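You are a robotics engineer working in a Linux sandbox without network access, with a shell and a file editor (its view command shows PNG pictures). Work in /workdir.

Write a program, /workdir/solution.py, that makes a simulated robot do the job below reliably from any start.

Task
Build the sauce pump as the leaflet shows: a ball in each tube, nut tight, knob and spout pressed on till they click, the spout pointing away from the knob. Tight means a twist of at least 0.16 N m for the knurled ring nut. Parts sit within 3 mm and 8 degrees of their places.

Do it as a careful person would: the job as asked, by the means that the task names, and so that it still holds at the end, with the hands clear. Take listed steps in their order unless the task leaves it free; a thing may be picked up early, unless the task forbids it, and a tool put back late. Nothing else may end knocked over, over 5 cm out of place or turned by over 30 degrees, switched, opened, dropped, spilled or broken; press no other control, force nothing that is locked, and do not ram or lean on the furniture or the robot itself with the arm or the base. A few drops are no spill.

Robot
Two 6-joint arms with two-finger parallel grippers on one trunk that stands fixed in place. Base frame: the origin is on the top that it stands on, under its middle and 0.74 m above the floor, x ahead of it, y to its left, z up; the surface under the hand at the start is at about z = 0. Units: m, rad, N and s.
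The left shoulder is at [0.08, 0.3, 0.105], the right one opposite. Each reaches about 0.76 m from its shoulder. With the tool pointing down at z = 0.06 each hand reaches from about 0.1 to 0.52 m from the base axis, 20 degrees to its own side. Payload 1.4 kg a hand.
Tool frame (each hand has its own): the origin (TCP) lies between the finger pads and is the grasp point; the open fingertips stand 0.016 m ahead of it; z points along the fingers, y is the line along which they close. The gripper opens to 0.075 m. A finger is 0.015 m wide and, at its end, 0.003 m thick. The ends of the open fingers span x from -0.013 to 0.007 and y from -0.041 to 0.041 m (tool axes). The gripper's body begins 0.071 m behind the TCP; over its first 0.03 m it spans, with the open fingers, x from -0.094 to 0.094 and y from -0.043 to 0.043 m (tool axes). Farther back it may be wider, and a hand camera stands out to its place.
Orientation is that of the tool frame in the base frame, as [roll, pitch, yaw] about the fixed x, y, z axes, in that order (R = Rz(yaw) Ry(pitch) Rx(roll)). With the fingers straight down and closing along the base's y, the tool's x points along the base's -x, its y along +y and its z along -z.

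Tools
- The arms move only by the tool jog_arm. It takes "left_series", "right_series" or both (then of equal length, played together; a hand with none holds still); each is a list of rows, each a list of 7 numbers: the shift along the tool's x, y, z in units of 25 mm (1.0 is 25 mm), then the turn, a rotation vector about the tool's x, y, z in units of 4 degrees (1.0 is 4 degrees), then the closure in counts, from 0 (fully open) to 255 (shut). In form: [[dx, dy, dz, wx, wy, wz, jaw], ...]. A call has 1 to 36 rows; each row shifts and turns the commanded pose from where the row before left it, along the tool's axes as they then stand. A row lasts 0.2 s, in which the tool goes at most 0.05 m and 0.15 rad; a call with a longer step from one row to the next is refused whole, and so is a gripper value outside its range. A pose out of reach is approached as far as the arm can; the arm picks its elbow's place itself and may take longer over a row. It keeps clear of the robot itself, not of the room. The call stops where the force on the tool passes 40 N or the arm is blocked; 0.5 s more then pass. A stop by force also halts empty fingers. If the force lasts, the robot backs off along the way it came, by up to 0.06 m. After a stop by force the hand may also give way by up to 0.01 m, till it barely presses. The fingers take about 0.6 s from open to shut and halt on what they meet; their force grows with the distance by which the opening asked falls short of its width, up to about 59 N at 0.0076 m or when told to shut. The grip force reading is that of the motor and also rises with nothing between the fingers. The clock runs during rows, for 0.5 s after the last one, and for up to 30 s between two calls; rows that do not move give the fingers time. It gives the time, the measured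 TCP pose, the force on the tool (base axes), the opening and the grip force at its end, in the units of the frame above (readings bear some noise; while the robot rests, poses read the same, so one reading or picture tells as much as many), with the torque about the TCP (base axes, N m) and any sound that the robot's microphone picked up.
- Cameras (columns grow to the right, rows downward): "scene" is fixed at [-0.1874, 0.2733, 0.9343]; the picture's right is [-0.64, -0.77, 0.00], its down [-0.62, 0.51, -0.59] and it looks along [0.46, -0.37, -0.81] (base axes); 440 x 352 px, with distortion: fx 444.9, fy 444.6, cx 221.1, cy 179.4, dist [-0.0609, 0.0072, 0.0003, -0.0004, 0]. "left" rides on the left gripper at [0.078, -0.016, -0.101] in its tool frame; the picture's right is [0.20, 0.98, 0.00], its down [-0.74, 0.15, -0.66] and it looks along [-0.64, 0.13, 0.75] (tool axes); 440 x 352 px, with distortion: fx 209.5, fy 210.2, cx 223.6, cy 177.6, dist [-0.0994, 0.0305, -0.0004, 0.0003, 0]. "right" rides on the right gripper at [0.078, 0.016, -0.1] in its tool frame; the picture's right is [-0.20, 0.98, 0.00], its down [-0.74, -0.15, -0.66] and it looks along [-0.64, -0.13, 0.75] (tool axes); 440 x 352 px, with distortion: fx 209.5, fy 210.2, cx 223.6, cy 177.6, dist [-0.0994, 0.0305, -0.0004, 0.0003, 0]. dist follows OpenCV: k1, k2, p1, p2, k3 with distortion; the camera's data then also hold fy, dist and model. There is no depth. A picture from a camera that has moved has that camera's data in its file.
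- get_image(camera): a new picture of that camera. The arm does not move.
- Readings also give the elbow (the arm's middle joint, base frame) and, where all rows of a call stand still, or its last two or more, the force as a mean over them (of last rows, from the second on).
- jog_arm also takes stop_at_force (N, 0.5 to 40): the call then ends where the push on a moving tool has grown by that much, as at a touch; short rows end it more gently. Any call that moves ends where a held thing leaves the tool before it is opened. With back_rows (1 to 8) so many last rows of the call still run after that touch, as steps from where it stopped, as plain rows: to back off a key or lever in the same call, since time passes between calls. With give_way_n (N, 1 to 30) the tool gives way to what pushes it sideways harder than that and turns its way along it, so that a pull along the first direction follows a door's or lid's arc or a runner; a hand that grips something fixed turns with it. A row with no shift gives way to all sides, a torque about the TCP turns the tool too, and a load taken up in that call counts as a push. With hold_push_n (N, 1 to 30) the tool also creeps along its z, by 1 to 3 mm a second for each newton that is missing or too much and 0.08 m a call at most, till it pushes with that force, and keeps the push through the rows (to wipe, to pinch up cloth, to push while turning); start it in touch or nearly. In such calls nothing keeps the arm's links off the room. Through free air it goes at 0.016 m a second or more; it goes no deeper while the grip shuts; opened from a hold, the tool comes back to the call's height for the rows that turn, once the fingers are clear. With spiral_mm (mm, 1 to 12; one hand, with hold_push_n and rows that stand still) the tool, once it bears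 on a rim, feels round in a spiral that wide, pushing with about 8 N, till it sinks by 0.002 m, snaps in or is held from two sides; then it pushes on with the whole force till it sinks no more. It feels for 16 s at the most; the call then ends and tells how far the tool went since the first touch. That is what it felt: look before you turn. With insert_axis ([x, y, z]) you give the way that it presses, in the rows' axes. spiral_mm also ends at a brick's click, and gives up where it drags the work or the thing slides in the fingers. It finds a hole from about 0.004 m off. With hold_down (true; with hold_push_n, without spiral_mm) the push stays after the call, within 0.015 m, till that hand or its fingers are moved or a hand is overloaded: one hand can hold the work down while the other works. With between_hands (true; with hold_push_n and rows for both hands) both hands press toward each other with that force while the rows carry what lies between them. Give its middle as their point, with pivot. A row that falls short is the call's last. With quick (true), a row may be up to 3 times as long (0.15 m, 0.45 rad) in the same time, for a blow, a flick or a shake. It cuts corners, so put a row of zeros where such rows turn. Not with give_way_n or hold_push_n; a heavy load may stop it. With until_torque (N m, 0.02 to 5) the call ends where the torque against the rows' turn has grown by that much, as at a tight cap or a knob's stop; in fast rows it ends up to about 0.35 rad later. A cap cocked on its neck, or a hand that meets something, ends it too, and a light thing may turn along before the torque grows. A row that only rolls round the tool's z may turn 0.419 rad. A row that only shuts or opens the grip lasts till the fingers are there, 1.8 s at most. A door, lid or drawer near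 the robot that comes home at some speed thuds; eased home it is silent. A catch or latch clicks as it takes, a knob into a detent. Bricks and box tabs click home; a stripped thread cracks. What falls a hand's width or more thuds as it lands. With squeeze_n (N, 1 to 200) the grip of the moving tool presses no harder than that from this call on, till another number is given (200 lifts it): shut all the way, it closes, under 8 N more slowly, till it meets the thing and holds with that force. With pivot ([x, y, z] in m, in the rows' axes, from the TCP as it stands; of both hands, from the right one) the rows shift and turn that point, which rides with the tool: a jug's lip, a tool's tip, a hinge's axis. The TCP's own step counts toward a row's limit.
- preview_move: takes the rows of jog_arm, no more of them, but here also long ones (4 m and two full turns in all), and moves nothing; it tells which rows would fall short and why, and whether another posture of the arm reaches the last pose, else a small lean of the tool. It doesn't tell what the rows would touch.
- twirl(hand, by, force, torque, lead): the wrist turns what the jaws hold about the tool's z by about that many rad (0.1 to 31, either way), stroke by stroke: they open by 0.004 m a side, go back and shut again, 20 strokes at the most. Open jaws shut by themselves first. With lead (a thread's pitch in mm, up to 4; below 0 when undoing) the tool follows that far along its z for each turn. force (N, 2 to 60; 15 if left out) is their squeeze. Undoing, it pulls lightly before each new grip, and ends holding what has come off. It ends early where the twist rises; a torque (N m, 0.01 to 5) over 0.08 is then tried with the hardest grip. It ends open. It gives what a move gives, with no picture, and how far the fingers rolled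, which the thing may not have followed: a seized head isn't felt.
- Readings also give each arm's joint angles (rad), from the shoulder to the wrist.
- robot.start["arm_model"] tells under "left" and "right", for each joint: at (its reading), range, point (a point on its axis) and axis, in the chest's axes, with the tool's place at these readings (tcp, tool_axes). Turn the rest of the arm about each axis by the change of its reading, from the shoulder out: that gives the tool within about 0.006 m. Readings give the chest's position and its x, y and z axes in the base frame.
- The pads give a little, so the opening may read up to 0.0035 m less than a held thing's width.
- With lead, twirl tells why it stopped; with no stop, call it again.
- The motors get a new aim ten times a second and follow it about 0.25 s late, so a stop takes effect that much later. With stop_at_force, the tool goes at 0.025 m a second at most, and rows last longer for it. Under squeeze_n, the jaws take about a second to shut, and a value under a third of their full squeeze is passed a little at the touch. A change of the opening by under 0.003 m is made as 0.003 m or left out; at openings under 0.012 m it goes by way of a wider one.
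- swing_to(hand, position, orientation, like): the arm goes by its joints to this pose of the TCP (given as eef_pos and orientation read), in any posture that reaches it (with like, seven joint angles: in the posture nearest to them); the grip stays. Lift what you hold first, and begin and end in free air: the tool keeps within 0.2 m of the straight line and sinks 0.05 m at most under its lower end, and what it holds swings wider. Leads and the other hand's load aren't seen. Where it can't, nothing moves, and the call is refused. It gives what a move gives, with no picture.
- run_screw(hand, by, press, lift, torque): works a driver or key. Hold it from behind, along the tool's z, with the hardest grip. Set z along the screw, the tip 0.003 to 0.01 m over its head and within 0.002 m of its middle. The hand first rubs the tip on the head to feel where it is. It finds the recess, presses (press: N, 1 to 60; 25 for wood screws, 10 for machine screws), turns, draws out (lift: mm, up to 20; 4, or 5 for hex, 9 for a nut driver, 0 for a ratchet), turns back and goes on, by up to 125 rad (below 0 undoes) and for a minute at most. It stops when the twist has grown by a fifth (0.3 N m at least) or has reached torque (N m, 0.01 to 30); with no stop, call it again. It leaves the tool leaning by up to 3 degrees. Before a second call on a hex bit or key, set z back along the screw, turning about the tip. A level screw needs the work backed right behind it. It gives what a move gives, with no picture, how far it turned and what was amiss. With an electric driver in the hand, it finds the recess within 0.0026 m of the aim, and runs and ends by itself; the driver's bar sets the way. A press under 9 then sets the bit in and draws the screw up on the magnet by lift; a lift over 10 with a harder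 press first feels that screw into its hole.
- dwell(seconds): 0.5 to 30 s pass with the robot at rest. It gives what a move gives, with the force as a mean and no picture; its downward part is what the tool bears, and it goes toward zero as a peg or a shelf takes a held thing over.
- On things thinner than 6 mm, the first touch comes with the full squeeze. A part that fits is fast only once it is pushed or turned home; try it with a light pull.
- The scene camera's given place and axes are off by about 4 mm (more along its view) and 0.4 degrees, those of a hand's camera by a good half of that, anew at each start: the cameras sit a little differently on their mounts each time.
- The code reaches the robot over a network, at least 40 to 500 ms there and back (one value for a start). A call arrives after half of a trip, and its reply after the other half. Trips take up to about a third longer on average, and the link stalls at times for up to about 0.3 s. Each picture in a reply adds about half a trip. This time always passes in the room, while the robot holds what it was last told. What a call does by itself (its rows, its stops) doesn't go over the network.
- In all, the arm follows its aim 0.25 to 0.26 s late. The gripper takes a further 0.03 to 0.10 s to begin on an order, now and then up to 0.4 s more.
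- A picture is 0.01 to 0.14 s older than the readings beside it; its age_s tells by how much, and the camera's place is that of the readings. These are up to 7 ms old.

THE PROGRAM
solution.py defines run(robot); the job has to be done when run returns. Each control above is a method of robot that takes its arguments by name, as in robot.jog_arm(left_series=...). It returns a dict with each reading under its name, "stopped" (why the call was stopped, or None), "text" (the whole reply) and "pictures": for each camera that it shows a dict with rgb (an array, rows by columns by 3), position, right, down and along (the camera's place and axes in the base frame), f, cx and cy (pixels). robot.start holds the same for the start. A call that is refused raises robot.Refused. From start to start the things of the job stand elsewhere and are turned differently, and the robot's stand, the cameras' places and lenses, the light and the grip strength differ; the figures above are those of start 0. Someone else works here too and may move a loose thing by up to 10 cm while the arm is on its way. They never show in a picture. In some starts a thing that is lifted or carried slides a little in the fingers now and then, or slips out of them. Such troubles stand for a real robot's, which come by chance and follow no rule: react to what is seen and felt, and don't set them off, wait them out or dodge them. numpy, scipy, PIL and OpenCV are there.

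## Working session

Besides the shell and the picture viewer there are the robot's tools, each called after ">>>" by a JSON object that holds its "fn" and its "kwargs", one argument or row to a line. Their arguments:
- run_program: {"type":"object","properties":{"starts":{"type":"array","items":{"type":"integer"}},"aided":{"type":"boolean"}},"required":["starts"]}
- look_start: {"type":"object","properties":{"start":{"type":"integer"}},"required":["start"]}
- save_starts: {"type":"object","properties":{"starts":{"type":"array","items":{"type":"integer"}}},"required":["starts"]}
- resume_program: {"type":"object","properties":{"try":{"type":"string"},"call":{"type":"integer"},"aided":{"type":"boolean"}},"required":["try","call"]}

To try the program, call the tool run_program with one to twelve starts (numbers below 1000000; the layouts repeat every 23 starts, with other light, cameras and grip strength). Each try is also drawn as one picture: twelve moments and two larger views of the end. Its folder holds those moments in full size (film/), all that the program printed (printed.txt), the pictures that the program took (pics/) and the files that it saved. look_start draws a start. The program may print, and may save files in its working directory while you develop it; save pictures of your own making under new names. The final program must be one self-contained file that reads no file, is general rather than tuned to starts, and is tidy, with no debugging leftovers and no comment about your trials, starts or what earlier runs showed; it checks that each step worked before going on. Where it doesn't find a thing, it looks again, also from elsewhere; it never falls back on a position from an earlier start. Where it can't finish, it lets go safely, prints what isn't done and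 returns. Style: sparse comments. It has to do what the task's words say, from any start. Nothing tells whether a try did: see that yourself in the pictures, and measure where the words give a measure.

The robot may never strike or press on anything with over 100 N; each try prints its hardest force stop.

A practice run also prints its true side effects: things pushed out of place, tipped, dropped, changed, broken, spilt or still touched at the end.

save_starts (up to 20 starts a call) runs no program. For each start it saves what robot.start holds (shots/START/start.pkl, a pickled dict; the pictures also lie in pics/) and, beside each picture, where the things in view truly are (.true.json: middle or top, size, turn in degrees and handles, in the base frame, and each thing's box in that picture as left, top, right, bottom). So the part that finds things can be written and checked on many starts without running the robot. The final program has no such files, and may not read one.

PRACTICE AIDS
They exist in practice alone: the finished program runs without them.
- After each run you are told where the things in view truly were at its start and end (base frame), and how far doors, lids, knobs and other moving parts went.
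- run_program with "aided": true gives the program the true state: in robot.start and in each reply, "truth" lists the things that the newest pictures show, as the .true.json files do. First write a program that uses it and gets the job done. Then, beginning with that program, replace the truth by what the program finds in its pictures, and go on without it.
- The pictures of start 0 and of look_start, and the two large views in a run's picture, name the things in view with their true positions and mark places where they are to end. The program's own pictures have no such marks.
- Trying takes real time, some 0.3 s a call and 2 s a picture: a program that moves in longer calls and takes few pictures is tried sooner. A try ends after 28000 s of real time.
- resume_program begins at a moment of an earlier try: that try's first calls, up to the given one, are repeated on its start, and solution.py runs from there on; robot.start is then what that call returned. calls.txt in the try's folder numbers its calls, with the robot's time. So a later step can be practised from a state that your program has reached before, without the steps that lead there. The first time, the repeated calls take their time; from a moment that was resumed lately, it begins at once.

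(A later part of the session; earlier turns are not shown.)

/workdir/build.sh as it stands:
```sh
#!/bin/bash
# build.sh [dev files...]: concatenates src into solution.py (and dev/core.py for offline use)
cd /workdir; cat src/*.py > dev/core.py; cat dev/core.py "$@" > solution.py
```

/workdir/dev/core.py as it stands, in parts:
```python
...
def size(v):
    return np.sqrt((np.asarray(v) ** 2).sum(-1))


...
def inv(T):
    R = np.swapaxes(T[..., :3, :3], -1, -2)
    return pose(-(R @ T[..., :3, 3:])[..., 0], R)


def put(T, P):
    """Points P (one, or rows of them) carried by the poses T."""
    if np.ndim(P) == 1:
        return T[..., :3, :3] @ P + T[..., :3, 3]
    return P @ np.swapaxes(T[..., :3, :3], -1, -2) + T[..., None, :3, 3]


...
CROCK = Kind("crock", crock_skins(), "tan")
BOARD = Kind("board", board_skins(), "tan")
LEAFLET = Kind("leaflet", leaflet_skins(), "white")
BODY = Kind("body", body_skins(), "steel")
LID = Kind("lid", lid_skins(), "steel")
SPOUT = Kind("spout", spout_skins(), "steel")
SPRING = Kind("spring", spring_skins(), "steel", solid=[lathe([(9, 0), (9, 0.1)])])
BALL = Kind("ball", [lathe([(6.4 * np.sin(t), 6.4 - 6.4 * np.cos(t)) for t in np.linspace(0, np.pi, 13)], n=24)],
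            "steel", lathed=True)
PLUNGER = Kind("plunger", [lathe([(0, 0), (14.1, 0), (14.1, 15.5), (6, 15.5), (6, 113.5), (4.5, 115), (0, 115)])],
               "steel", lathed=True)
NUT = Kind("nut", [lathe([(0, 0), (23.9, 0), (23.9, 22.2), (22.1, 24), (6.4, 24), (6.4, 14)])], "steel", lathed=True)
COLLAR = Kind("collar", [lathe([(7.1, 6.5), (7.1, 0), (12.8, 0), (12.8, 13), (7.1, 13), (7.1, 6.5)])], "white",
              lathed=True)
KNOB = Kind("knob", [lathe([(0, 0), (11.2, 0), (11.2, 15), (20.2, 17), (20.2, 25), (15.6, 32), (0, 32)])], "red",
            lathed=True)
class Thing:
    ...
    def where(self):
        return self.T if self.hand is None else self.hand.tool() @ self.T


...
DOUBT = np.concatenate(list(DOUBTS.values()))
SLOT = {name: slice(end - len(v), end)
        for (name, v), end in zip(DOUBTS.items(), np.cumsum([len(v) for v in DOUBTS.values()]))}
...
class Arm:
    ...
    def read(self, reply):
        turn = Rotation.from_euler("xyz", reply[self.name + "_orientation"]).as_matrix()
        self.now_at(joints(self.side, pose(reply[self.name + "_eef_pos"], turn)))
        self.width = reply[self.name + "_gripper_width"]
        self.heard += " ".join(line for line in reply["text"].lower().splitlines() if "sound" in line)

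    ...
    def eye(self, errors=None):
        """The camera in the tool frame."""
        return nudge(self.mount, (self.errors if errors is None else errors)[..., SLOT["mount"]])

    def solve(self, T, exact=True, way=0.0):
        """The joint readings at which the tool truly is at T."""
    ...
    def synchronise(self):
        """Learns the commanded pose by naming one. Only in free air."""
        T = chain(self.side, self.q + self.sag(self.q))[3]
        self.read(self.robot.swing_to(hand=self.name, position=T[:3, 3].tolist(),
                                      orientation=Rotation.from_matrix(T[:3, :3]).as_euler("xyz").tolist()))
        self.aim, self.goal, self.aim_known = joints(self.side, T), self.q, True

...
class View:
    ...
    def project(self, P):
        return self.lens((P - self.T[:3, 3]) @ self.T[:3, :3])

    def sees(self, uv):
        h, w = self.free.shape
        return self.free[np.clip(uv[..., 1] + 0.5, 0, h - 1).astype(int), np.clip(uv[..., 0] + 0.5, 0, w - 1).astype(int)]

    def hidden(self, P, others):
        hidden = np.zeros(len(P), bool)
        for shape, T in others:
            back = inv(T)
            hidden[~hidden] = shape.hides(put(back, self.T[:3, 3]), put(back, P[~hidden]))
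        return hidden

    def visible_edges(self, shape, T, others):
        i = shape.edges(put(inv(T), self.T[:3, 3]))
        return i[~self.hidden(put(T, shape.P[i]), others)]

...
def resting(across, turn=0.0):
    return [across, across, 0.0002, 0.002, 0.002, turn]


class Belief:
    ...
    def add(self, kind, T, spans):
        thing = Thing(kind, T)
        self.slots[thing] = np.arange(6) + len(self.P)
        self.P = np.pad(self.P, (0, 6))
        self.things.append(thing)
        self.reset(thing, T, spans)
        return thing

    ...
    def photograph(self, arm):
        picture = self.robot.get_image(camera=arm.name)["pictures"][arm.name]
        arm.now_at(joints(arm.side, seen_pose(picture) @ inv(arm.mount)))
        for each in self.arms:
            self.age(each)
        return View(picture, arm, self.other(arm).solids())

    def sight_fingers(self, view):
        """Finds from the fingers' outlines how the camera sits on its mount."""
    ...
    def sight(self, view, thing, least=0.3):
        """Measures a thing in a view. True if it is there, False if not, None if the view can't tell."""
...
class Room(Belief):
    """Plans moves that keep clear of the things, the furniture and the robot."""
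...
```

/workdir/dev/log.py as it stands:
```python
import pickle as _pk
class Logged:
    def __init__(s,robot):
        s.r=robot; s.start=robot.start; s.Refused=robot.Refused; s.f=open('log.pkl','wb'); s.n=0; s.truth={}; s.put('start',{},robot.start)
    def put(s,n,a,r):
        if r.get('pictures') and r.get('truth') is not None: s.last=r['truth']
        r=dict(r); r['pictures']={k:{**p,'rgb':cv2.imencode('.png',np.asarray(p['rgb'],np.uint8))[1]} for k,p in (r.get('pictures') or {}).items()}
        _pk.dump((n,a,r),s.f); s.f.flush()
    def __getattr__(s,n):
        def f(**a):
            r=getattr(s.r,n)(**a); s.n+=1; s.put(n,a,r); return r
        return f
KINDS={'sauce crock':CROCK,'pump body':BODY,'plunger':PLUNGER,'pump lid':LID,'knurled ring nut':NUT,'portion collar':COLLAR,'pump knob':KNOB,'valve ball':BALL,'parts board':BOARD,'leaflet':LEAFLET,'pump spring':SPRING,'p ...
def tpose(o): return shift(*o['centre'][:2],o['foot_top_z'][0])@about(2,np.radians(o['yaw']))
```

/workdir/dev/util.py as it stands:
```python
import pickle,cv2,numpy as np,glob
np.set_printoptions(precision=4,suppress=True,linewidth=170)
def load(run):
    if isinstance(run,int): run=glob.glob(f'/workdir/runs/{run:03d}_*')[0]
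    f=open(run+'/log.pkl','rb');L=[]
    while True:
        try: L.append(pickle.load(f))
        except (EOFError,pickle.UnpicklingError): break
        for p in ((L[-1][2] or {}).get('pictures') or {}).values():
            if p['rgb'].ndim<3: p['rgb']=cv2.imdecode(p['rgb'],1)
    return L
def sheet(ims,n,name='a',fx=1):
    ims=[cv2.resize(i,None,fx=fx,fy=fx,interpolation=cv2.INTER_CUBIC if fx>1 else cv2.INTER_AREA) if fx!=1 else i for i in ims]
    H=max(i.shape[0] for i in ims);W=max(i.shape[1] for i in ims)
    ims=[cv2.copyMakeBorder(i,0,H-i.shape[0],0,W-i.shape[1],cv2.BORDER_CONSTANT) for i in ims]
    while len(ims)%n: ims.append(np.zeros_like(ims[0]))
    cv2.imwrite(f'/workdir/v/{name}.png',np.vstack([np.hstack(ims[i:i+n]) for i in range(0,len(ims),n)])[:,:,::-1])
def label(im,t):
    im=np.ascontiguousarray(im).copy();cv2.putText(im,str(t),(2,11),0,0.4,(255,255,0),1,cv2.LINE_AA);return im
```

View /workdir/start0/pics/000_scene.png

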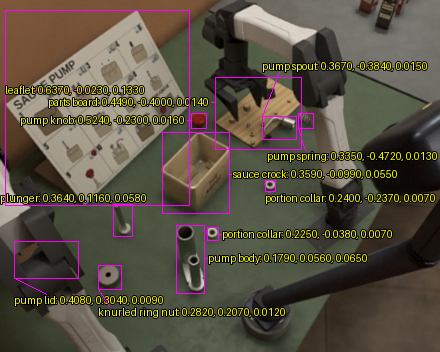

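```bash
cd /workdir/dev && cat > s1.py <<'E'
from util import *
import sys
L=load('/workdir/runs/'+sys.argv[1])
ims=[label(p['rgb'][:250],f'{i} {k}') for i,(n,a,r) in enumerate(L) if n=='get_image' for k,p in r['pictures'].items()]
sheet(ims,4,fx=0.9)
print(len(ims))
for o in L[0][2]['truth']: print(o)
E
python s1.py 013_start0
```

```text
23
{'name': 'sauce crock', 'centre': [0.359, -0.099, 0.055], 'size': [0.15, 0.1, 0.11], 'yaw': -75.0, 'tilt': 0, 'foot_top_z': [0.0, 0.11]}
{'name': 'pump body', 'centre': [0.179, 0.056, 0.065], 'size': [0.102, 0.04, 0.13], 'yaw': 158.0, 'tilt': 0, 'foot_top_z': [0.0, 0.13]}
{'name': 'valve ball', 'centre': [0.424, -0.326, 0.017], 'size': [0.013, 0.013, 0.013], 'yaw': -98.0, 'tilt': 0, 'foot_top_z': [0.01, 0.023]}
{'name': 'valve ball', 'centre': [0.368, -0.292, 0.017], 'size': [0.013, 0.013, 0.013], 'yaw': -168.0, 'tilt': 0, 'foot_top_z': [0.01, 0.023]}
{'name': 'pump spring', 'centre': [0.335, -0.472, 0.013], 'size': [0.027, 0.025, 0.05], 'yaw': -74.0, 'tilt': 90, 'foot_top_z': [-0.004, 0.029]}
{'name': 'plunger', 'centre': [0.364, 0.116, 0.058], 'size': [0.028, 0.028, 0.115], 'yaw': -99.0, 'tilt': 0, 'foot_top_z': [0.0, 0.115]}
{'name': 'pump lid', 'centre': [0.408, 0.304, 0.009], 'size': [0.152, 0.102, 0.018], 'yaw': 178.0, 'tilt': 0, 'foot_top_z': [0.0, 0.018]}
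{'name': 'portion collar', 'centre': [0.225, -0.038, 0.007], 'size': [0.023, 0.023, 0.013], 'yaw': -4.0, 'tilt': 0, 'foot_top_z': [0.0, 0.013]}
{'name': 'portion collar', 'centre': [0.24, -0.237, 0.007], 'size': [0.023, 0.023, 0.013], 'yaw': 46.0, 'tilt': 0, 'foot_top_z': [0.0, 0.013]}
{'name': 'knurled ring nut', 'centre': [0.282, 0.207, 0.012], 'size': [0.045, 0.045, 0.024], 'yaw': 13.0, 'tilt': 0, 'foot_top_z': [0.0, 0.024]}
{'name': 'pump knob', 'centre': [0.524, -0.23, 0.016], 'size': [0.042, 0.042, 0.032], 'yaw': -75.0, 'tilt': 0, 'foot_top_z': [0.0, 0.032]}
{'name': 'pump spout', 'centre': [0.367, -0.384, 0.015], 'size': [0.094, 0.03, 0.076], 'yaw': 114.0, 'tilt': 89, 'foot_top_z': [-0.001, 0.032]}
{'name': 'parts board', 'centre': [0.449, -0.4, 0.014], 'size': [0.25, 0.14, 0.027], 'yaw': -80.0, 'tilt': 0, 'foot_top_z': [0.0, 0.027]}
{'name': 'leaflet', 'centre': [0.637, -0.023, 0.133], 'size': [0.42, 0.193, 0.265], 'yaw': -75.0, 'tilt': 0, 'foot_top_z': [0.0, 0.265]}
```

View /workdir/v/a.png

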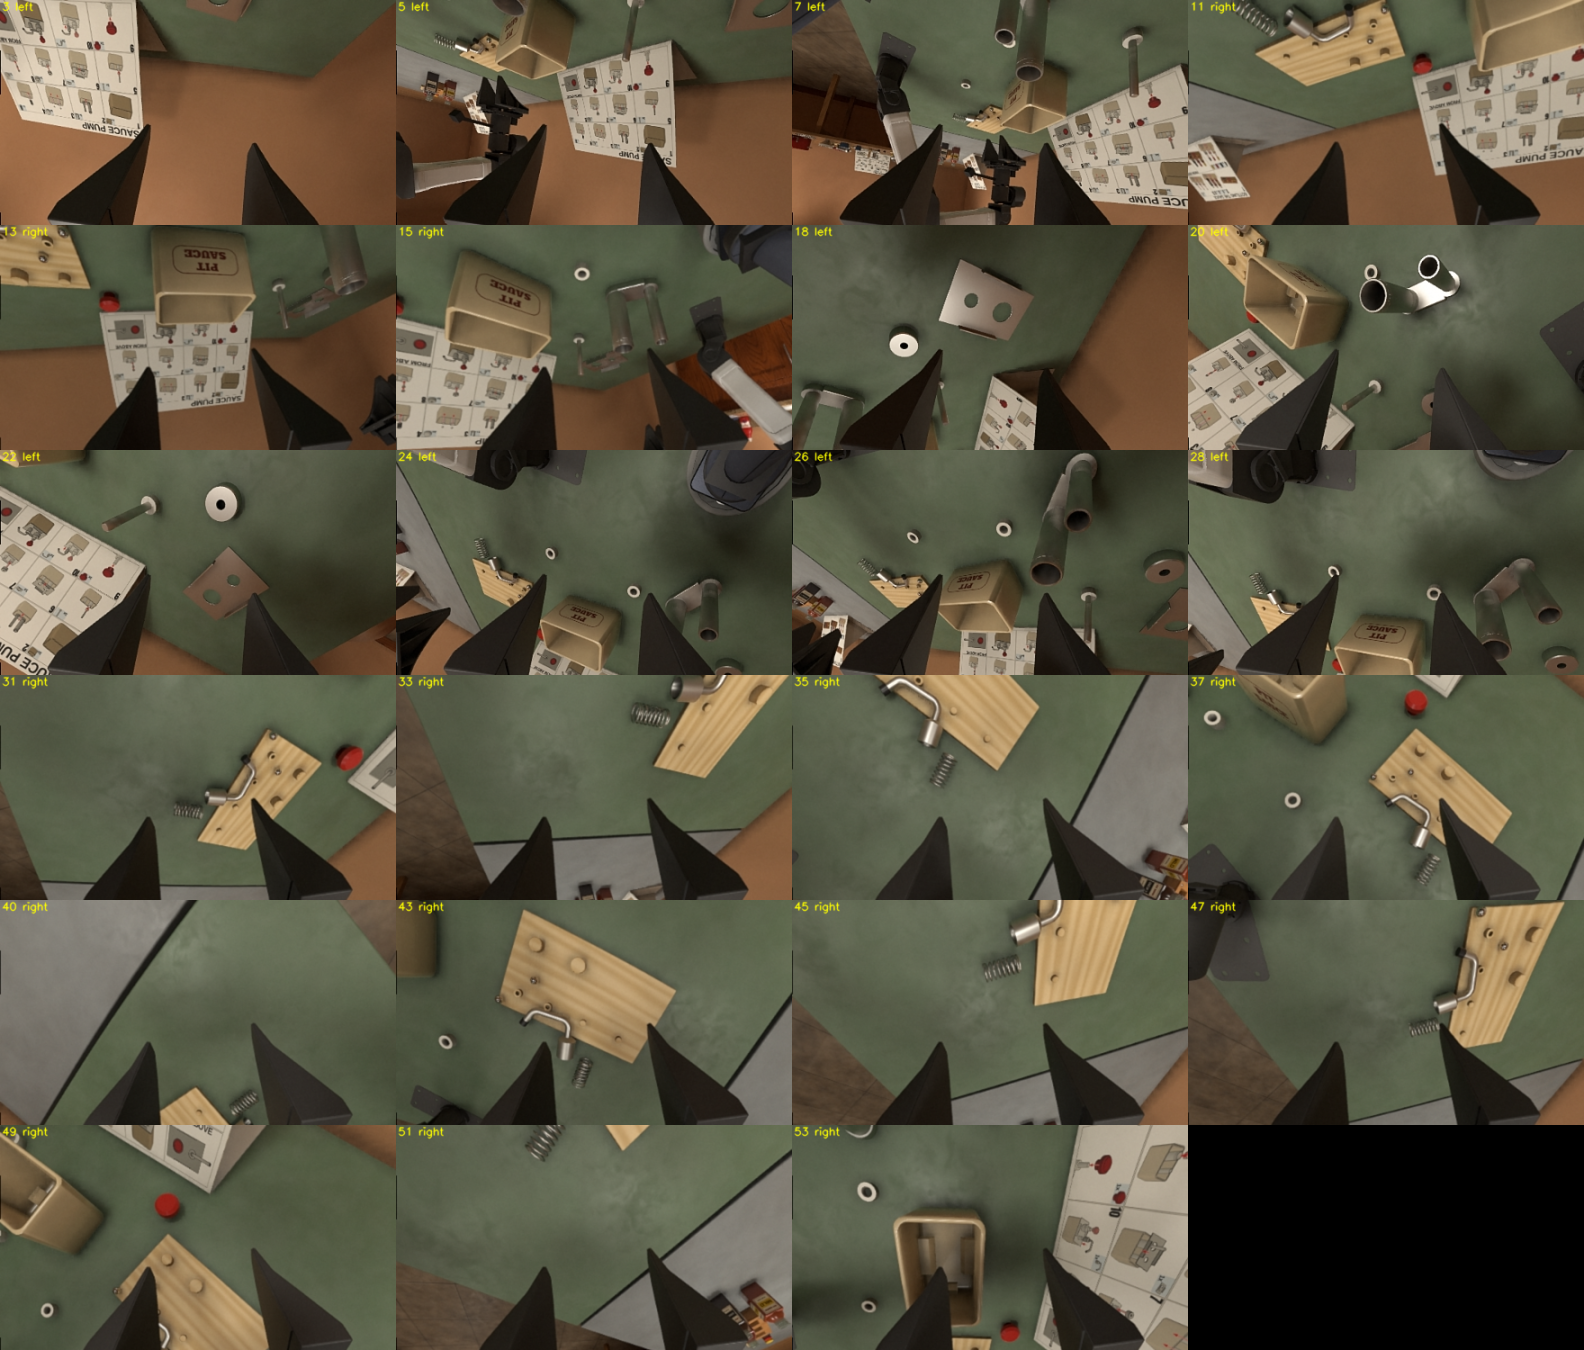

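```bash
cd /workdir/dev && cat > rp.py <<'E'
"""offline replay helpers"""
from util import *
import core as C, json
from core import *
exec(open('/workdir/dev/log.py').read())
class Stub:
    def __init__(s,L): s.start=L[0][2]; s.next=None
    def get_image(s,camera): return s.next
def alltruth(n):
    D={}
    for f in glob.glob(f'/workdir/shots/{n%23}/pics/*.true.json'):
        t=json.load(open(f))
        for o in (t if isinstance(t,list) else t['things']): D[(o['name'],tuple(o['centre']))]=o
    return list(D.values())
def logtruth(L):
    D={}
    for n,a,r in L:
        for o in r.get('truth') or []:
            k=o['name']
            if not any(p['name']==k and size(np.subtract(p['centre'],o['centre']))<.004 for p in D.values()): D[len(D)]=o
    return list(D.values())
def replay(L,room,upto=None):
    for i,(n,a,r) in enumerate(L[:upto]):
        if n=='get_image' and a['camera']!='scene':
            room.robot.next=r
            v=room.photograph(room.arms[a['camera']=='right']); v.i=i
            yield v
        elif n in('jog_arm','swing_to'):
            for arm in room.arms:
                if arm.name+'_series' in a or a.get('hand')==arm.name: arm.read(r)
def overlay(v,things,fx=2,col=(255,0,255),T=None):
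    im=cv2.resize(v.rgb,None,fx=fx,fy=fx,interpolation=cv2.INTER_CUBIC)
    sol=[(t.kind.shape,t.where()) if hasattr(t,'kind') else t for t in things]
    for k,(sh,T) in enumerate(sol):
        i=v.visible_edges(sh,T,[s for j,s in enumerate(sol) if j!=k])
        P=put(T,sh.P[i]);uv=v.project(P);uv=uv[v.sees(uv)]
        for u in ((uv+.5)*fx-.5).round().astype(int):
            if 0<=u[1]<im.shape[0] and 0<=u[0]<im.shape[1]: im[u[1],u[0]]=col
    return im
E
cat > e1.py <<'E'
from rp import *
import sys,time
n=int(sys.argv[1]);L=load(f'/workdir/runs/013_start{n}')
room=Room(Stub(L))
for o in logtruth(L):
    if o['tilt']<3: room.add(KINDS[o['name']],tpose(o),resting(.0005,.006))
ims=[];t0=time.time();seen=set()
for v in replay(L,room):
    if v.arm not in seen: room.sight_fingers(v);seen.add(v.arm);print('mount',v.arm.errors[SLOT['mount']]*1000)
    order=sorted(room.things,key=lambda t:[CROCK,BOARD,LEAFLET,KNOB,BODY,LID,NUT,COLLAR,PLUNGER,SPRING,SPOUT,BALL].index(t.kind))
    res=[(t.kind.name,room.sight(v,t)) for t in order]
    print(v.i,v.arm.name,' '.join(k+('+' if r else '-') for k,r in res if r is not None))
    ims.append(label(overlay(v,room.things,1),v.i))
print(time.time()-t0)
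for a in room.arms: print({k:(a.errors[s]*1000).round(1).tolist() for k,s in SLOT.items()})
sheet(ims,4,fx=1)
E
cd .. && ./build.sh && cd dev && python e1.py 0
```

```text
mount [ 0.6354  0.4691  1.5723  0.2696  0.364  -0.6096]
3 left leaflet+ lid+
5 left crock+ leaflet+ lid+ plunger+
7 left crock+ body+ collar- collar- plunger+
mount [ 0.3428  0.9825  1.133  -1.572   0.6516  0.32  ]
11 right crock+ board+ leaflet+ knob+ ball+ ball-
13 right crock+ board+ leaflet+ knob+ body- lid- nut- plunger- ball- ball-
15 right crock+ body- lid- collar- plunger-
18 left body+ lid+ nut+ plunger+
20 left crock+ board+ knob+ body- lid+ nut+ collar- plunger-
22 left lid+ nut+ plunger+
24 left crock+ board- body+ nut+ collar- collar-
26 left crock+ board- body+ lid+ nut+ collar- collar- plunger+
28 left crock+ knob+ body- nut+ collar+ collar+
31 right board+ knob+ ball+ ball+
33 right board+
35 right board+
37 right crock+ board+ knob- collar- collar+ ball- ball-
40 right board+
43 right crock+ board+ collar- ball- ball+
45 right board+
47 right board+ ball+ ball+
49 right crock+ board+ knob- collar- collar- plunger-
51 right 
53 right crock+ knob+ collar+ collar+
1.6115734577178955
{'zero': [0.4, -8.2, -15.8, -74.5, -9.4, 23.0], 'flex': [1.9, -1.4, 1.4], 'play': [-0.8, 1.1, -0.2, -0.1, -1.0, -0.1], 'links': [0.8, 0.0, 0.2, 0.2, -0.8, 0.3, 0.7], 'base': [-24.5, 0.7, -2.4, 5.7, -1.6, -0.7], 'mount': [0.8, 0.3, 1.8, -0.8, -1.5, -0.9], 'drift': [-0.1, 0.1, 0.1, 0.2, 0.2, -0.1], 'slack': [-0.0, 0.0, 0.0, 0.0, 0.0, -0.0]}
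{'zero': [3.1, 2.1, -6.1, 51.7, -9.8, -34.2], 'flex': [2.1, -0.2, 2.8], 'play': [-1.6, -0.0, 1.1, -3.8, -1.6, 1.5], 'links': [0.6, 1.4, 0.2, 0.3, -0.8, 0.2, -0.4], 'base': [8.9, -3.6, -4.3, 3.4, -19.9, 5.9], 'mount': [0.4, 1.2, 1.2, -1.6, 0.0, -0.2], 'drift': [-1.4, 1.7, -0.1, -3.2, 1.6, 0.3], 'slack': [-0.3, 0.4, -0.0, -3.3, 1.5, 0.3]}
```

View /workdir/v/a.png

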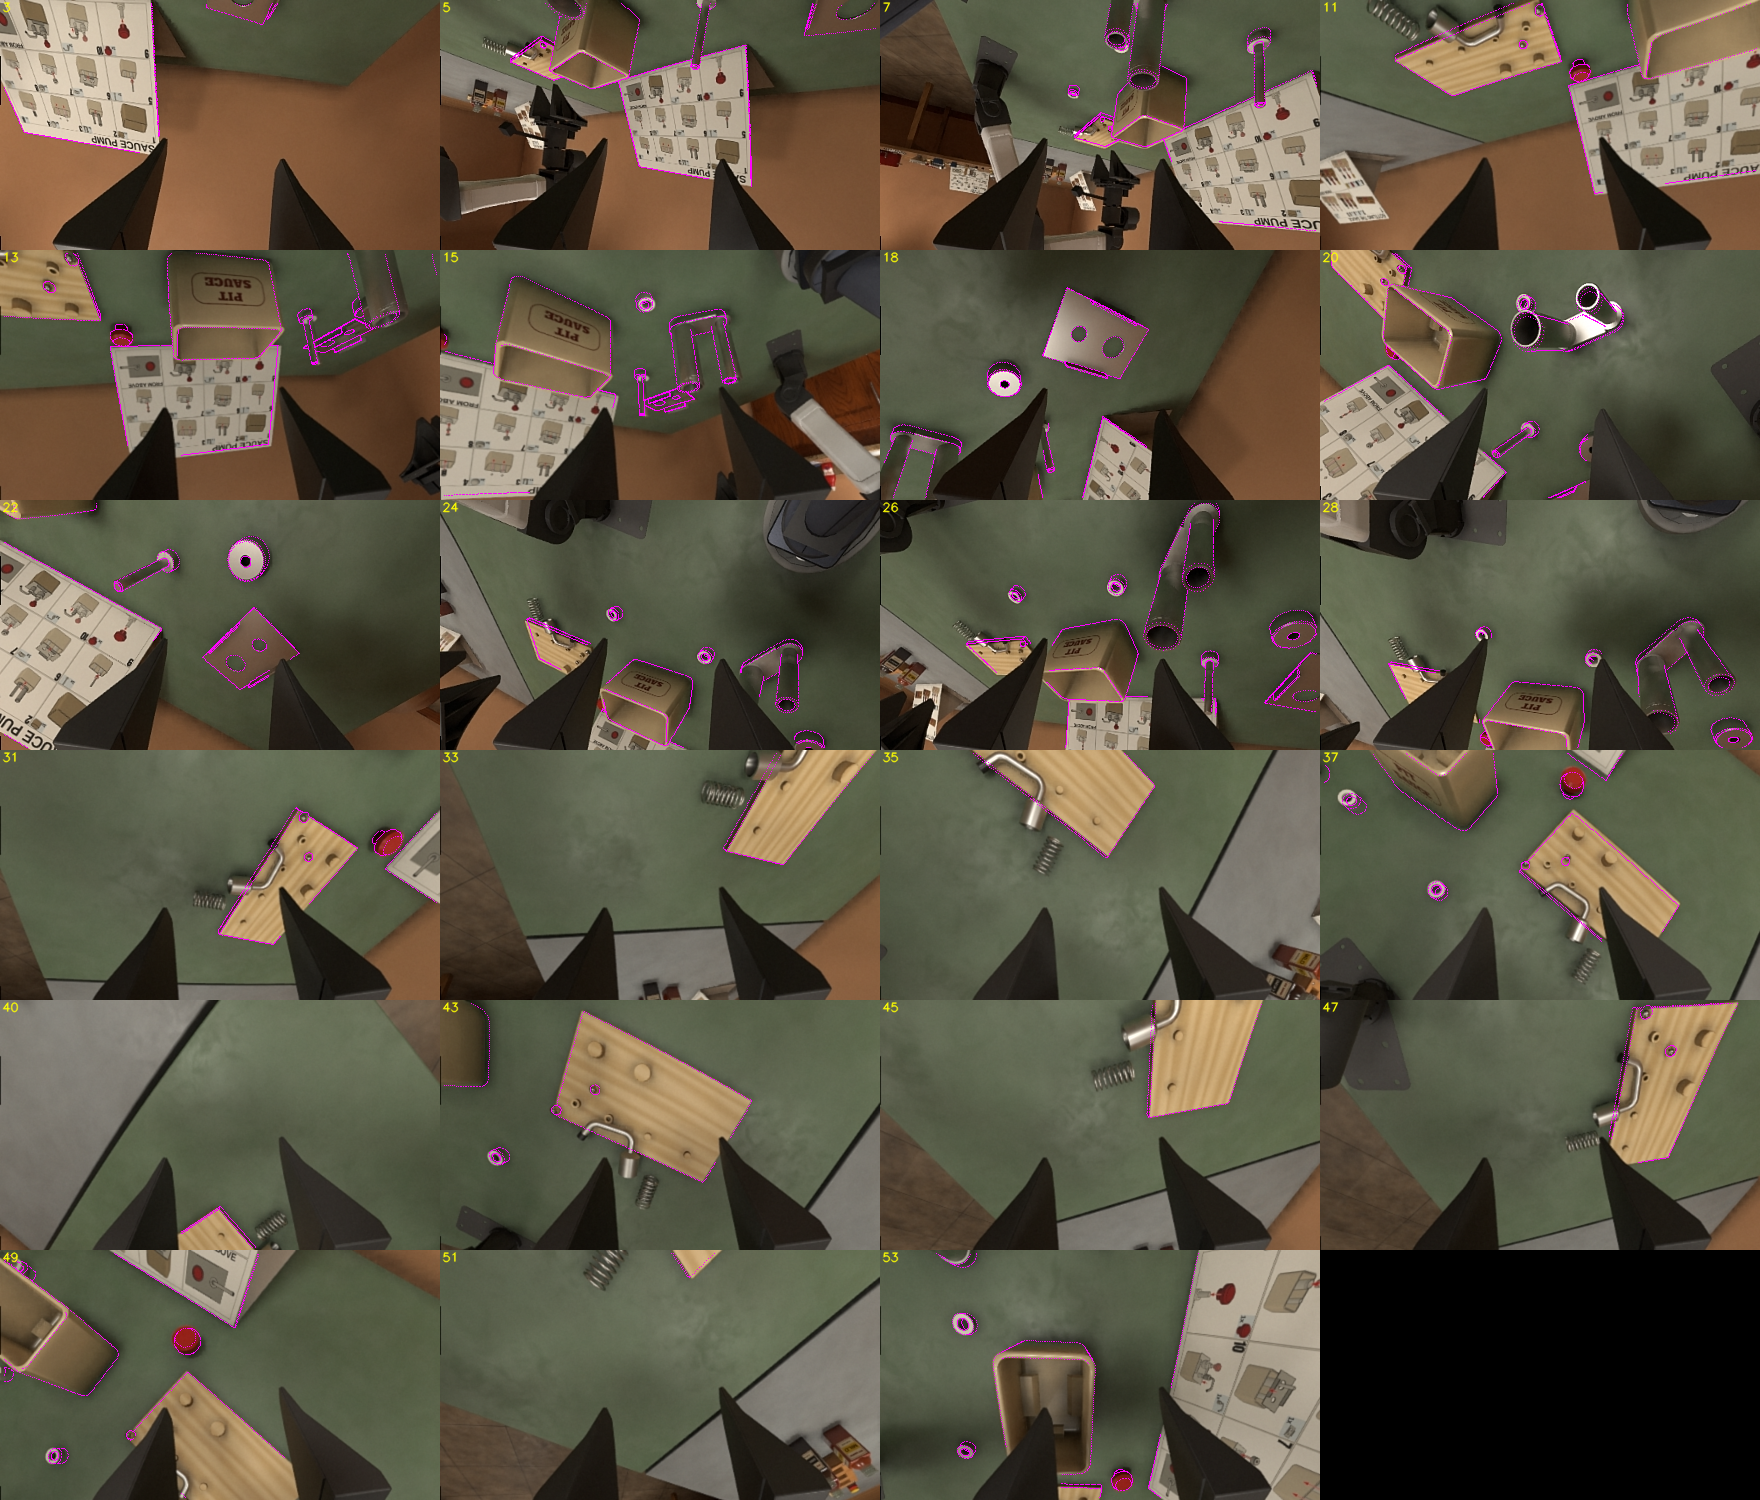

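```bash
cd /workdir/dev && cat > e2.py <<'E'
from rp import *
import sys,time,collections
ORD=[CROCK,BOARD,LEAFLET,KNOB,BODY,LID,NUT,COLLAR,PLUNGER,SPRING,SPOUT,BALL]
rec=[];f0=C.fit
def f1(shape,T,S,views,others):
    r=f0(shape,T,S,views,others);rec.append((r,S,T,views[0]));return r
C.fit=f1
E=[];sup=collections.defaultdict(list)
for n in range(12):
    L=load(f'/workdir/runs/013_start{n}')
    room=Room(Stub(L))
    for o in logtruth(L):
        if o['tilt']<3: room.add(KINDS[o['name']],tpose(o),resting(.0005,.006))
    seen=set()
    for v in replay(L,room):
        if v.arm not in seen: room.sight_fingers(v);seen.add(v.arm)
        for t in sorted(room.things,key=lambda t:ORD.index(t.kind)):
            r=room.sight(v,t)
            if r is not None:
                (x,H,g,s,l),S,T,_=rec[-1]
                sup[t.kind.name].append((s,l,x@np.linalg.solve(S,x),size(T[:3,3]-v.T[:3,3]),size(x[:3])))
    for a in room.arms:
        if a in seen: E.append(a.errors*1000)
    print(n,[(a.errors[SLOT['zero']]*1000).round().tolist() for a in room.arms],[(a.errors[SLOT['base']]*1000).round().tolist() for a in room.arms])
E=np.array(E)
for k,s in SLOT.items(): print(k,'mean',E[:,s].mean(0).round(1),'sd',E[:,s].std(0).round(1),'prior',DOUBT[s]*1000)
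for k,v in sup.items():
    v=np.array(v);print(k,len(v),'sup',np.percentile(v[:,0],[5,25,50,75]).round(2),'nis',np.percentile(v[v[:,0]>.3,2],[50,90,99]).round(1),'sup near',np.percentile(v[v[:,3]<.33,0],[5,25,50]).round(2) if (v[:,3]<.33).any() else '')
E
python e2.py
```

```text
0 [[0.0, -8.0, -16.0, -74.0, -9.0, 23.0], [3.0, 2.0, -6.0, 52.0, -10.0, -34.0]] [[-25.0, 1.0, -2.0, 6.0, -2.0, -1.0], [9.0, -4.0, -4.0, 3.0, -20.0, 6.0]]
1 [[-1.0, -23.0, 4.0, -4.0, -25.0, -1.0], [-1.0, -2.0, 9.0, -20.0, -10.0, -42.0]] [[1.0, 2.0, -6.0, -2.0, -2.0, 3.0], [-2.0, 2.0, 1.0, -3.0, -9.0, -2.0]]
2 [[-3.0, 8.0, 1.0, 28.0, -26.0, 5.0], [0.0, 2.0, 5.0, 39.0, 23.0, -31.0]] [[6.0, 1.0, -1.0, 2.0, -17.0, 5.0], [9.0, 0.0, 5.0, -13.0, 3.0, 1.0]]
3 [[1.0, 4.0, -15.0, -17.0, 44.0, -68.0], [0.0, 7.0, 4.0, -10.0, -8.0, 29.0]] [[-9.0, -9.0, -5.0, -7.0, -14.0, -2.0], [-1.0, -1.0, 8.0, 4.0, -2.0, -0.0]]Traceback (most recent call last):
  File "/workdir/dev/e2.py", line 13, in <module>
    if o['tilt']<3: room.add(KINDS[o['name']],tpose(o),resting(.0005,.006))
                             ~~~~~^^^^^^^^^^^
KeyError: 'smoky sauce bottle'
```

```bash
cd /workdir/dev && cat > s2.py <<'E'
from rp import *
for n in range(23):
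    for o in alltruth(n):
        if o['name'] not in KINDS: print('shot',n,o)
for n in range(12):
    for o in logtruth(load(f'/workdir/runs/013_start{n}')):
        if o['name'] not in KINDS: print('log',n,o)
E
python s2.py
```

```text
log 4 {'name': 'smoky sauce bottle', 'centre': [0.492, -1.022, 0.067], 'size': [0.048, 0.048, 0.134], 'yaw': -71.0, 'tilt': 0, 'foot_top_z': [0.0, 0.134]}
log 10 {'name': 'smoky sauce bottle', 'centre': [0.492, -1.022, 0.067], 'size': [0.048, 0.048, 0.134], 'yaw': -71.0, 'tilt': 0, 'foot_top_z': [0.0, 0.134]}
```

```bash
cd /workdir/dev && sed -i "s/if not any(p\['name'\]==k/if k in KINDS and not any(p['name']==k/" rp.py && python e2.py
```

```text
0 [[0.0, -8.0, -16.0, -74.0, -9.0, 23.0], [3.0, 2.0, -6.0, 52.0, -10.0, -34.0]] [[-25.0, 1.0, -2.0, 6.0, -2.0, -1.0], [9.0, -4.0, -4.0, 3.0, -20.0, 6.0]]
1 [[-1.0, -23.0, 4.0, -4.0, -25.0, -1.0], [-1.0, -2.0, 9.0, -20.0, -10.0, -42.0]] [[1.0, 2.0, -6.0, -2.0, -2.0, 3.0], [-2.0, 2.0, 1.0, -3.0, -9.0, -2.0]]
2 [[-3.0, 8.0, 1.0, 28.0, -26.0, 5.0], [0.0, 2.0, 5.0, 39.0, 23.0, -31.0]] [[6.0, 1.0, -1.0, 2.0, -17.0, 5.0], [9.0, 0.0, 5.0, -13.0, 3.0, 1.0]]
3 [[1.0, 4.0, -15.0, -17.0, 44.0, -68.0], [0.0, 7.0, 4.0, -10.0, -8.0, 29.0]] [[-9.0, -9.0, -5.0, -7.0, -14.0, -2.0], [-1.0, -1.0, 8.0, 4.0, -2.0, -0.0]]
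4 [[-2.0, -1.0, -7.0, 60.0, -39.0, -34.0], [1.0, 1.0, 1.0, -53.0, -2.0, 11.0]] [[15.0, 2.0, -4.0, 2.0, -5.0, 4.0], [-12.0, -2.0, 8.0, -5.0, -2.0, 1.0]]
5 [[3.0, -3.0, -0.0, 61.0, 12.0, -3.0], [4.0, -2.0, 16.0, 56.0, 25.0, -32.0]] [[13.0, 1.0, -3.0, 2.0, 3.0, -6.0], [18.0, 2.0, -0.0, 18.0, -26.0, 10.0]]
6 [[2.0, 5.0, 2.0, -37.0, 28.0, -29.0], [1.0, 2.0, 2.0, 3.0, 9.0, -7.0]] [[-9.0, -2.0, 0.0, -4.0, -19.0, -4.0], [-0.0, -0.0, -4.0, -2.0, -14.0, 3.0]]
7 [[2.0, -2.0, -9.0, -34.0, 9.0, 33.0], [2.0, -4.0, -12.0, -66.0, -4.0, 48.0]] [[-11.0, 0.0, -4.0, -4.0, -12.0, -4.0], [-22.0, -5.0, -3.0, 1.0, 1.0, 5.0]]
8 [[-2.0, 11.0, 8.0, -18.0, -17.0, 30.0], [1.0, 6.0, 4.0, 59.0, 11.0, -5.0]] [[-2.0, 2.0, 3.0, -1.0, -12.0, 5.0], [15.0, 0.0, -7.0, 8.0, -36.0, -1.0]]
9 [[-4.0, -4.0, -4.0, 24.0, -10.0, 10.0], [-2.0, -4.0, 4.0, -21.0, -16.0, -3.0]] [[3.0, -1.0, -3.0, -3.0, -3.0, 9.0], [-4.0, -0.0, -0.0, -5.0, -19.0, -5.0]]
10 [[-6.0, -3.0, -1.0, 59.0, -39.0, 57.0], [3.0, 3.0, -13.0, 67.0, 9.0, -25.0]] [[13.0, 2.0, -5.0, -0.0, -4.0, 11.0], [11.0, -1.0, -9.0, 3.0, -18.0, 5.0]]
11 [[-2.0, -1.0, -7.0, -25.0, -11.0, -15.0], [2.0, -6.0, -5.0, 26.0, 10.0, -34.0]] [[-9.0, 0.0, -3.0, 7.0, -3.0, 3.0], [3.0, 1.0, -3.0, -0.0, -3.0, 4.0]]
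zero mean [ 0.1 -0.6 -1.5  6.4 -1.9 -4.9] sd [ 2.4  6.5  7.9 43.1 20.2 30.5] prior [10. 15. 20. 60. 25. 35.]
flex mean [ 0.9 -0.   2.5] sd [0.8 1.1 3.6] prior [ 2.  3. 10.]
play mean [-1.1  0.1 -0.  -0.3 -1.6 -0.4] sd [0.7 1.3 0.7 1.7 1.2 1.4] prior [2. 2. 2. 5. 5. 5.]
links mean [ 0.4  0.5  0.3  0.1 -0.3 -0.5 -0.1] sd [0.8 0.7 0.5 0.3 0.4 0.8 0.7] prior [1.5 1.5 1.5 1.5 1.5 1.5 1.5]
base mean [ 0.4 -0.3 -1.8  0.2 -9.8  2. ] sd [11.2  2.6  4.2  5.9  9.7  4.6] prior [20. 20. 20. 15. 15. 15.]
mount mean [ 0.1 -0.1  0.8 -0.5 -0.8 -0.1] sd [1.7 1.6 1.9 1.8 1.4 1. ] prior [2. 2. 2. 3. 3. 3.]
drift mean [ 0.  -0.  -0.1 -0.2  0.2 -0. ] sd [0.4 0.5 0.4 0.8 0.7 0.3] prior [2. 2. 2. 3. 3. 3.]
slack mean [-0.  -0.  -0.  -0.1  0.2  0. ] sd [0.1 0.1 0.1 0.8 0.6 0.3] prior [1. 1. 1. 3. 3. 3.]
leaflet 73 sup [0.36 0.77 0.86 0.9 ] nis [ 2.5  6.5 12.2] sup near 
lid 101 sup [0.14 0.35 0.51 0.63] nis [1.  2.5 6. ] sup near [0.56 0.65 0.69]
crock 132 sup [0.44 0.54 0.62 0.71] nis [1.7 4.4 9.8] sup near [0.37 0.52 0.87]
plunger 107 sup [0.08 0.33 0.48 0.59] nis [0.2 1.3 3.2] sup near [0.16 0.55 0.6 ]
body 105 sup [0.15 0.32 0.48 0.59] nis [0.9 2.8 5.7] sup near [0.24 0.42 0.53]
collar 204 sup [0.1  0.22 0.49 0.65] nis [0.1 0.9 2.4] sup near [0.5  0.64 0.68]
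board 155 sup [0.31 0.62 0.73 0.81] nis [ 1.4  5.1 10.4] sup near [0.5  0.76 0.88]
knob 116 sup [0.13 0.3  0.49 0.58] nis [0.2 1.1 2.6] sup near [0.48 0.51 0.54]
ball 84 sup [0.12 0.2  0.29 0.43] nis [0.  0.2 0.3] sup near [0.21 0.28 0.4 ]
nut 82 sup [0.1  0.21 0.5  0.61] nis [0.3 1.6 3.2] sup near [0.17 0.21 0.46]
spring 115 sup [0.08 0.14 0.2  0.24] nis [0.1 1.5 2.4] sup near [0.2  0.21 0.25]
```

```bash
cd /workdir/dev && cat > s3.py <<'E'
from rp import *
ims=[label(pickle.load(open(f'/workdir/shots/{n}/start.pkl','rb'))['pictures']['scene']['rgb'],n) for n in range(24)]
sheet(ims,6,fx=.7)
E
python s3.py
```

```text
(no output)
```

View /workdir/v/a.png

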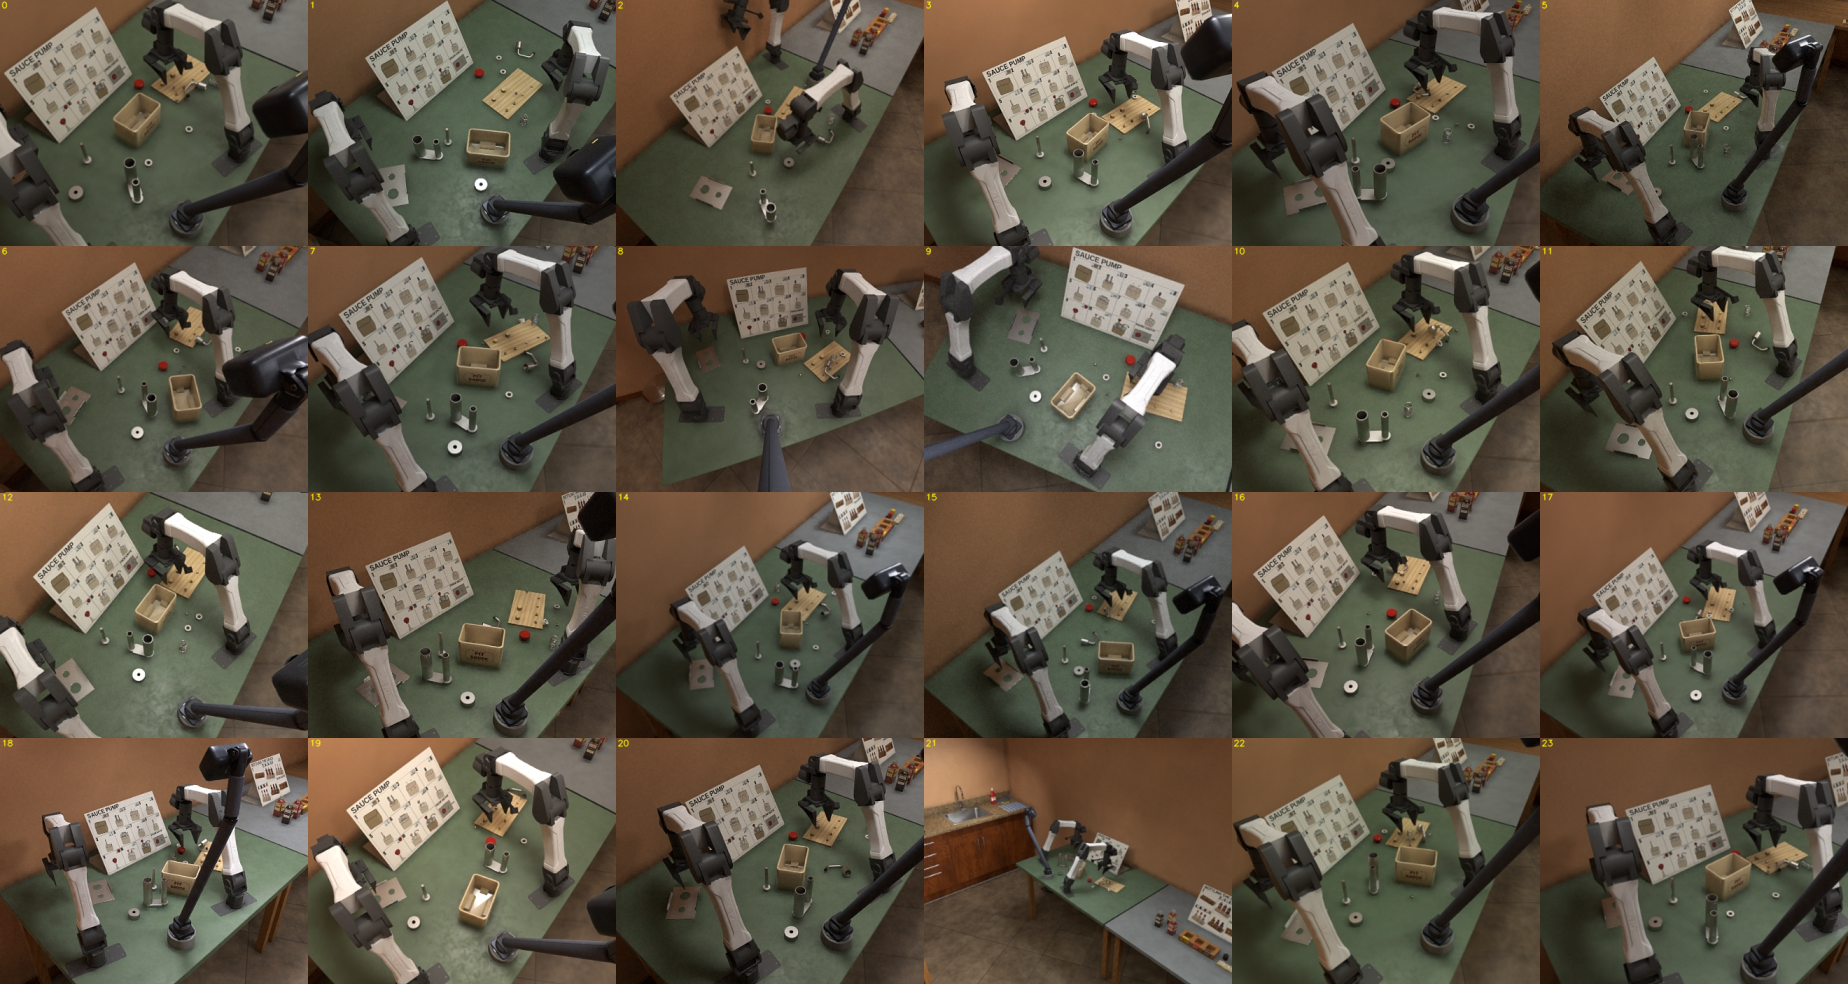

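```bash
cd /workdir/dev && cat > s4.py <<'E'
from rp import *
# crops of a kind over the survey logs, nearest views first
import sys
name=sys.argv[1];half=float(sys.argv[2]);per=int(sys.argv[3]);ims=[]
ORD=[CROCK,BOARD,LEAFLET,KNOB,BODY,LID,NUT,COLLAR,PLUNGER,SPRING,SPOUT,BALL]
for n in range(12):
    L=load(f'/workdir/runs/013_start{n}');room=Room(Stub(L));tr=logtruth(L)
    for o in tr:
        if o['tilt']<3 and KINDS[o['name']] not in (SPRING,BALL): room.add(KINDS[o['name']],tpose(o),resting(.0005,.006))
    V=[]
    for v in replay(L,room):
        for t in sorted(room.things,key=lambda t:ORD.index(t.kind)): room.sight(v,t)
        V.append(v)
    for o in tr:
        if o['name']!=name: continue
        c=np.array(o['centre']);S=[v for v in V if v.sees(v.project(c+np.eye(3)*half/2)).all() and v.sees(v.project(c-np.eye(3)*half/2)).all() and not v.hidden(c[None]+[0,0,.01],[(t.kind.shape,t.T) for t in room.things if t.kind in(CROCK,LEAFLET)])[0]]
        S.sort(key=lambda v:put(inv(v.T),c)[2]+size(c-v.T[:3,3]))
        for v in S[:per]:
            u=v.project(c);r=half*v.f[0]/put(inv(v.T),c)[2];k=150/(2*r)
            ims.append(label(cv2.warpAffine(v.rgb,np.array([[k,0,75-k*u[0]],[0,k,75-k*u[1]]]),(150,150),flags=cv2.INTER_CUBIC),f"{n}:{v.i} t{o['tilt']} {size(c-v.T[:3,3]):.2f}"))
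sheet(ims,12)
E
python s4.py 'pump spring' .04 4; cp ../v/a.png ../v/b.png; python s4.py 'pump spout' .065 4
```

```text
(no output)
```

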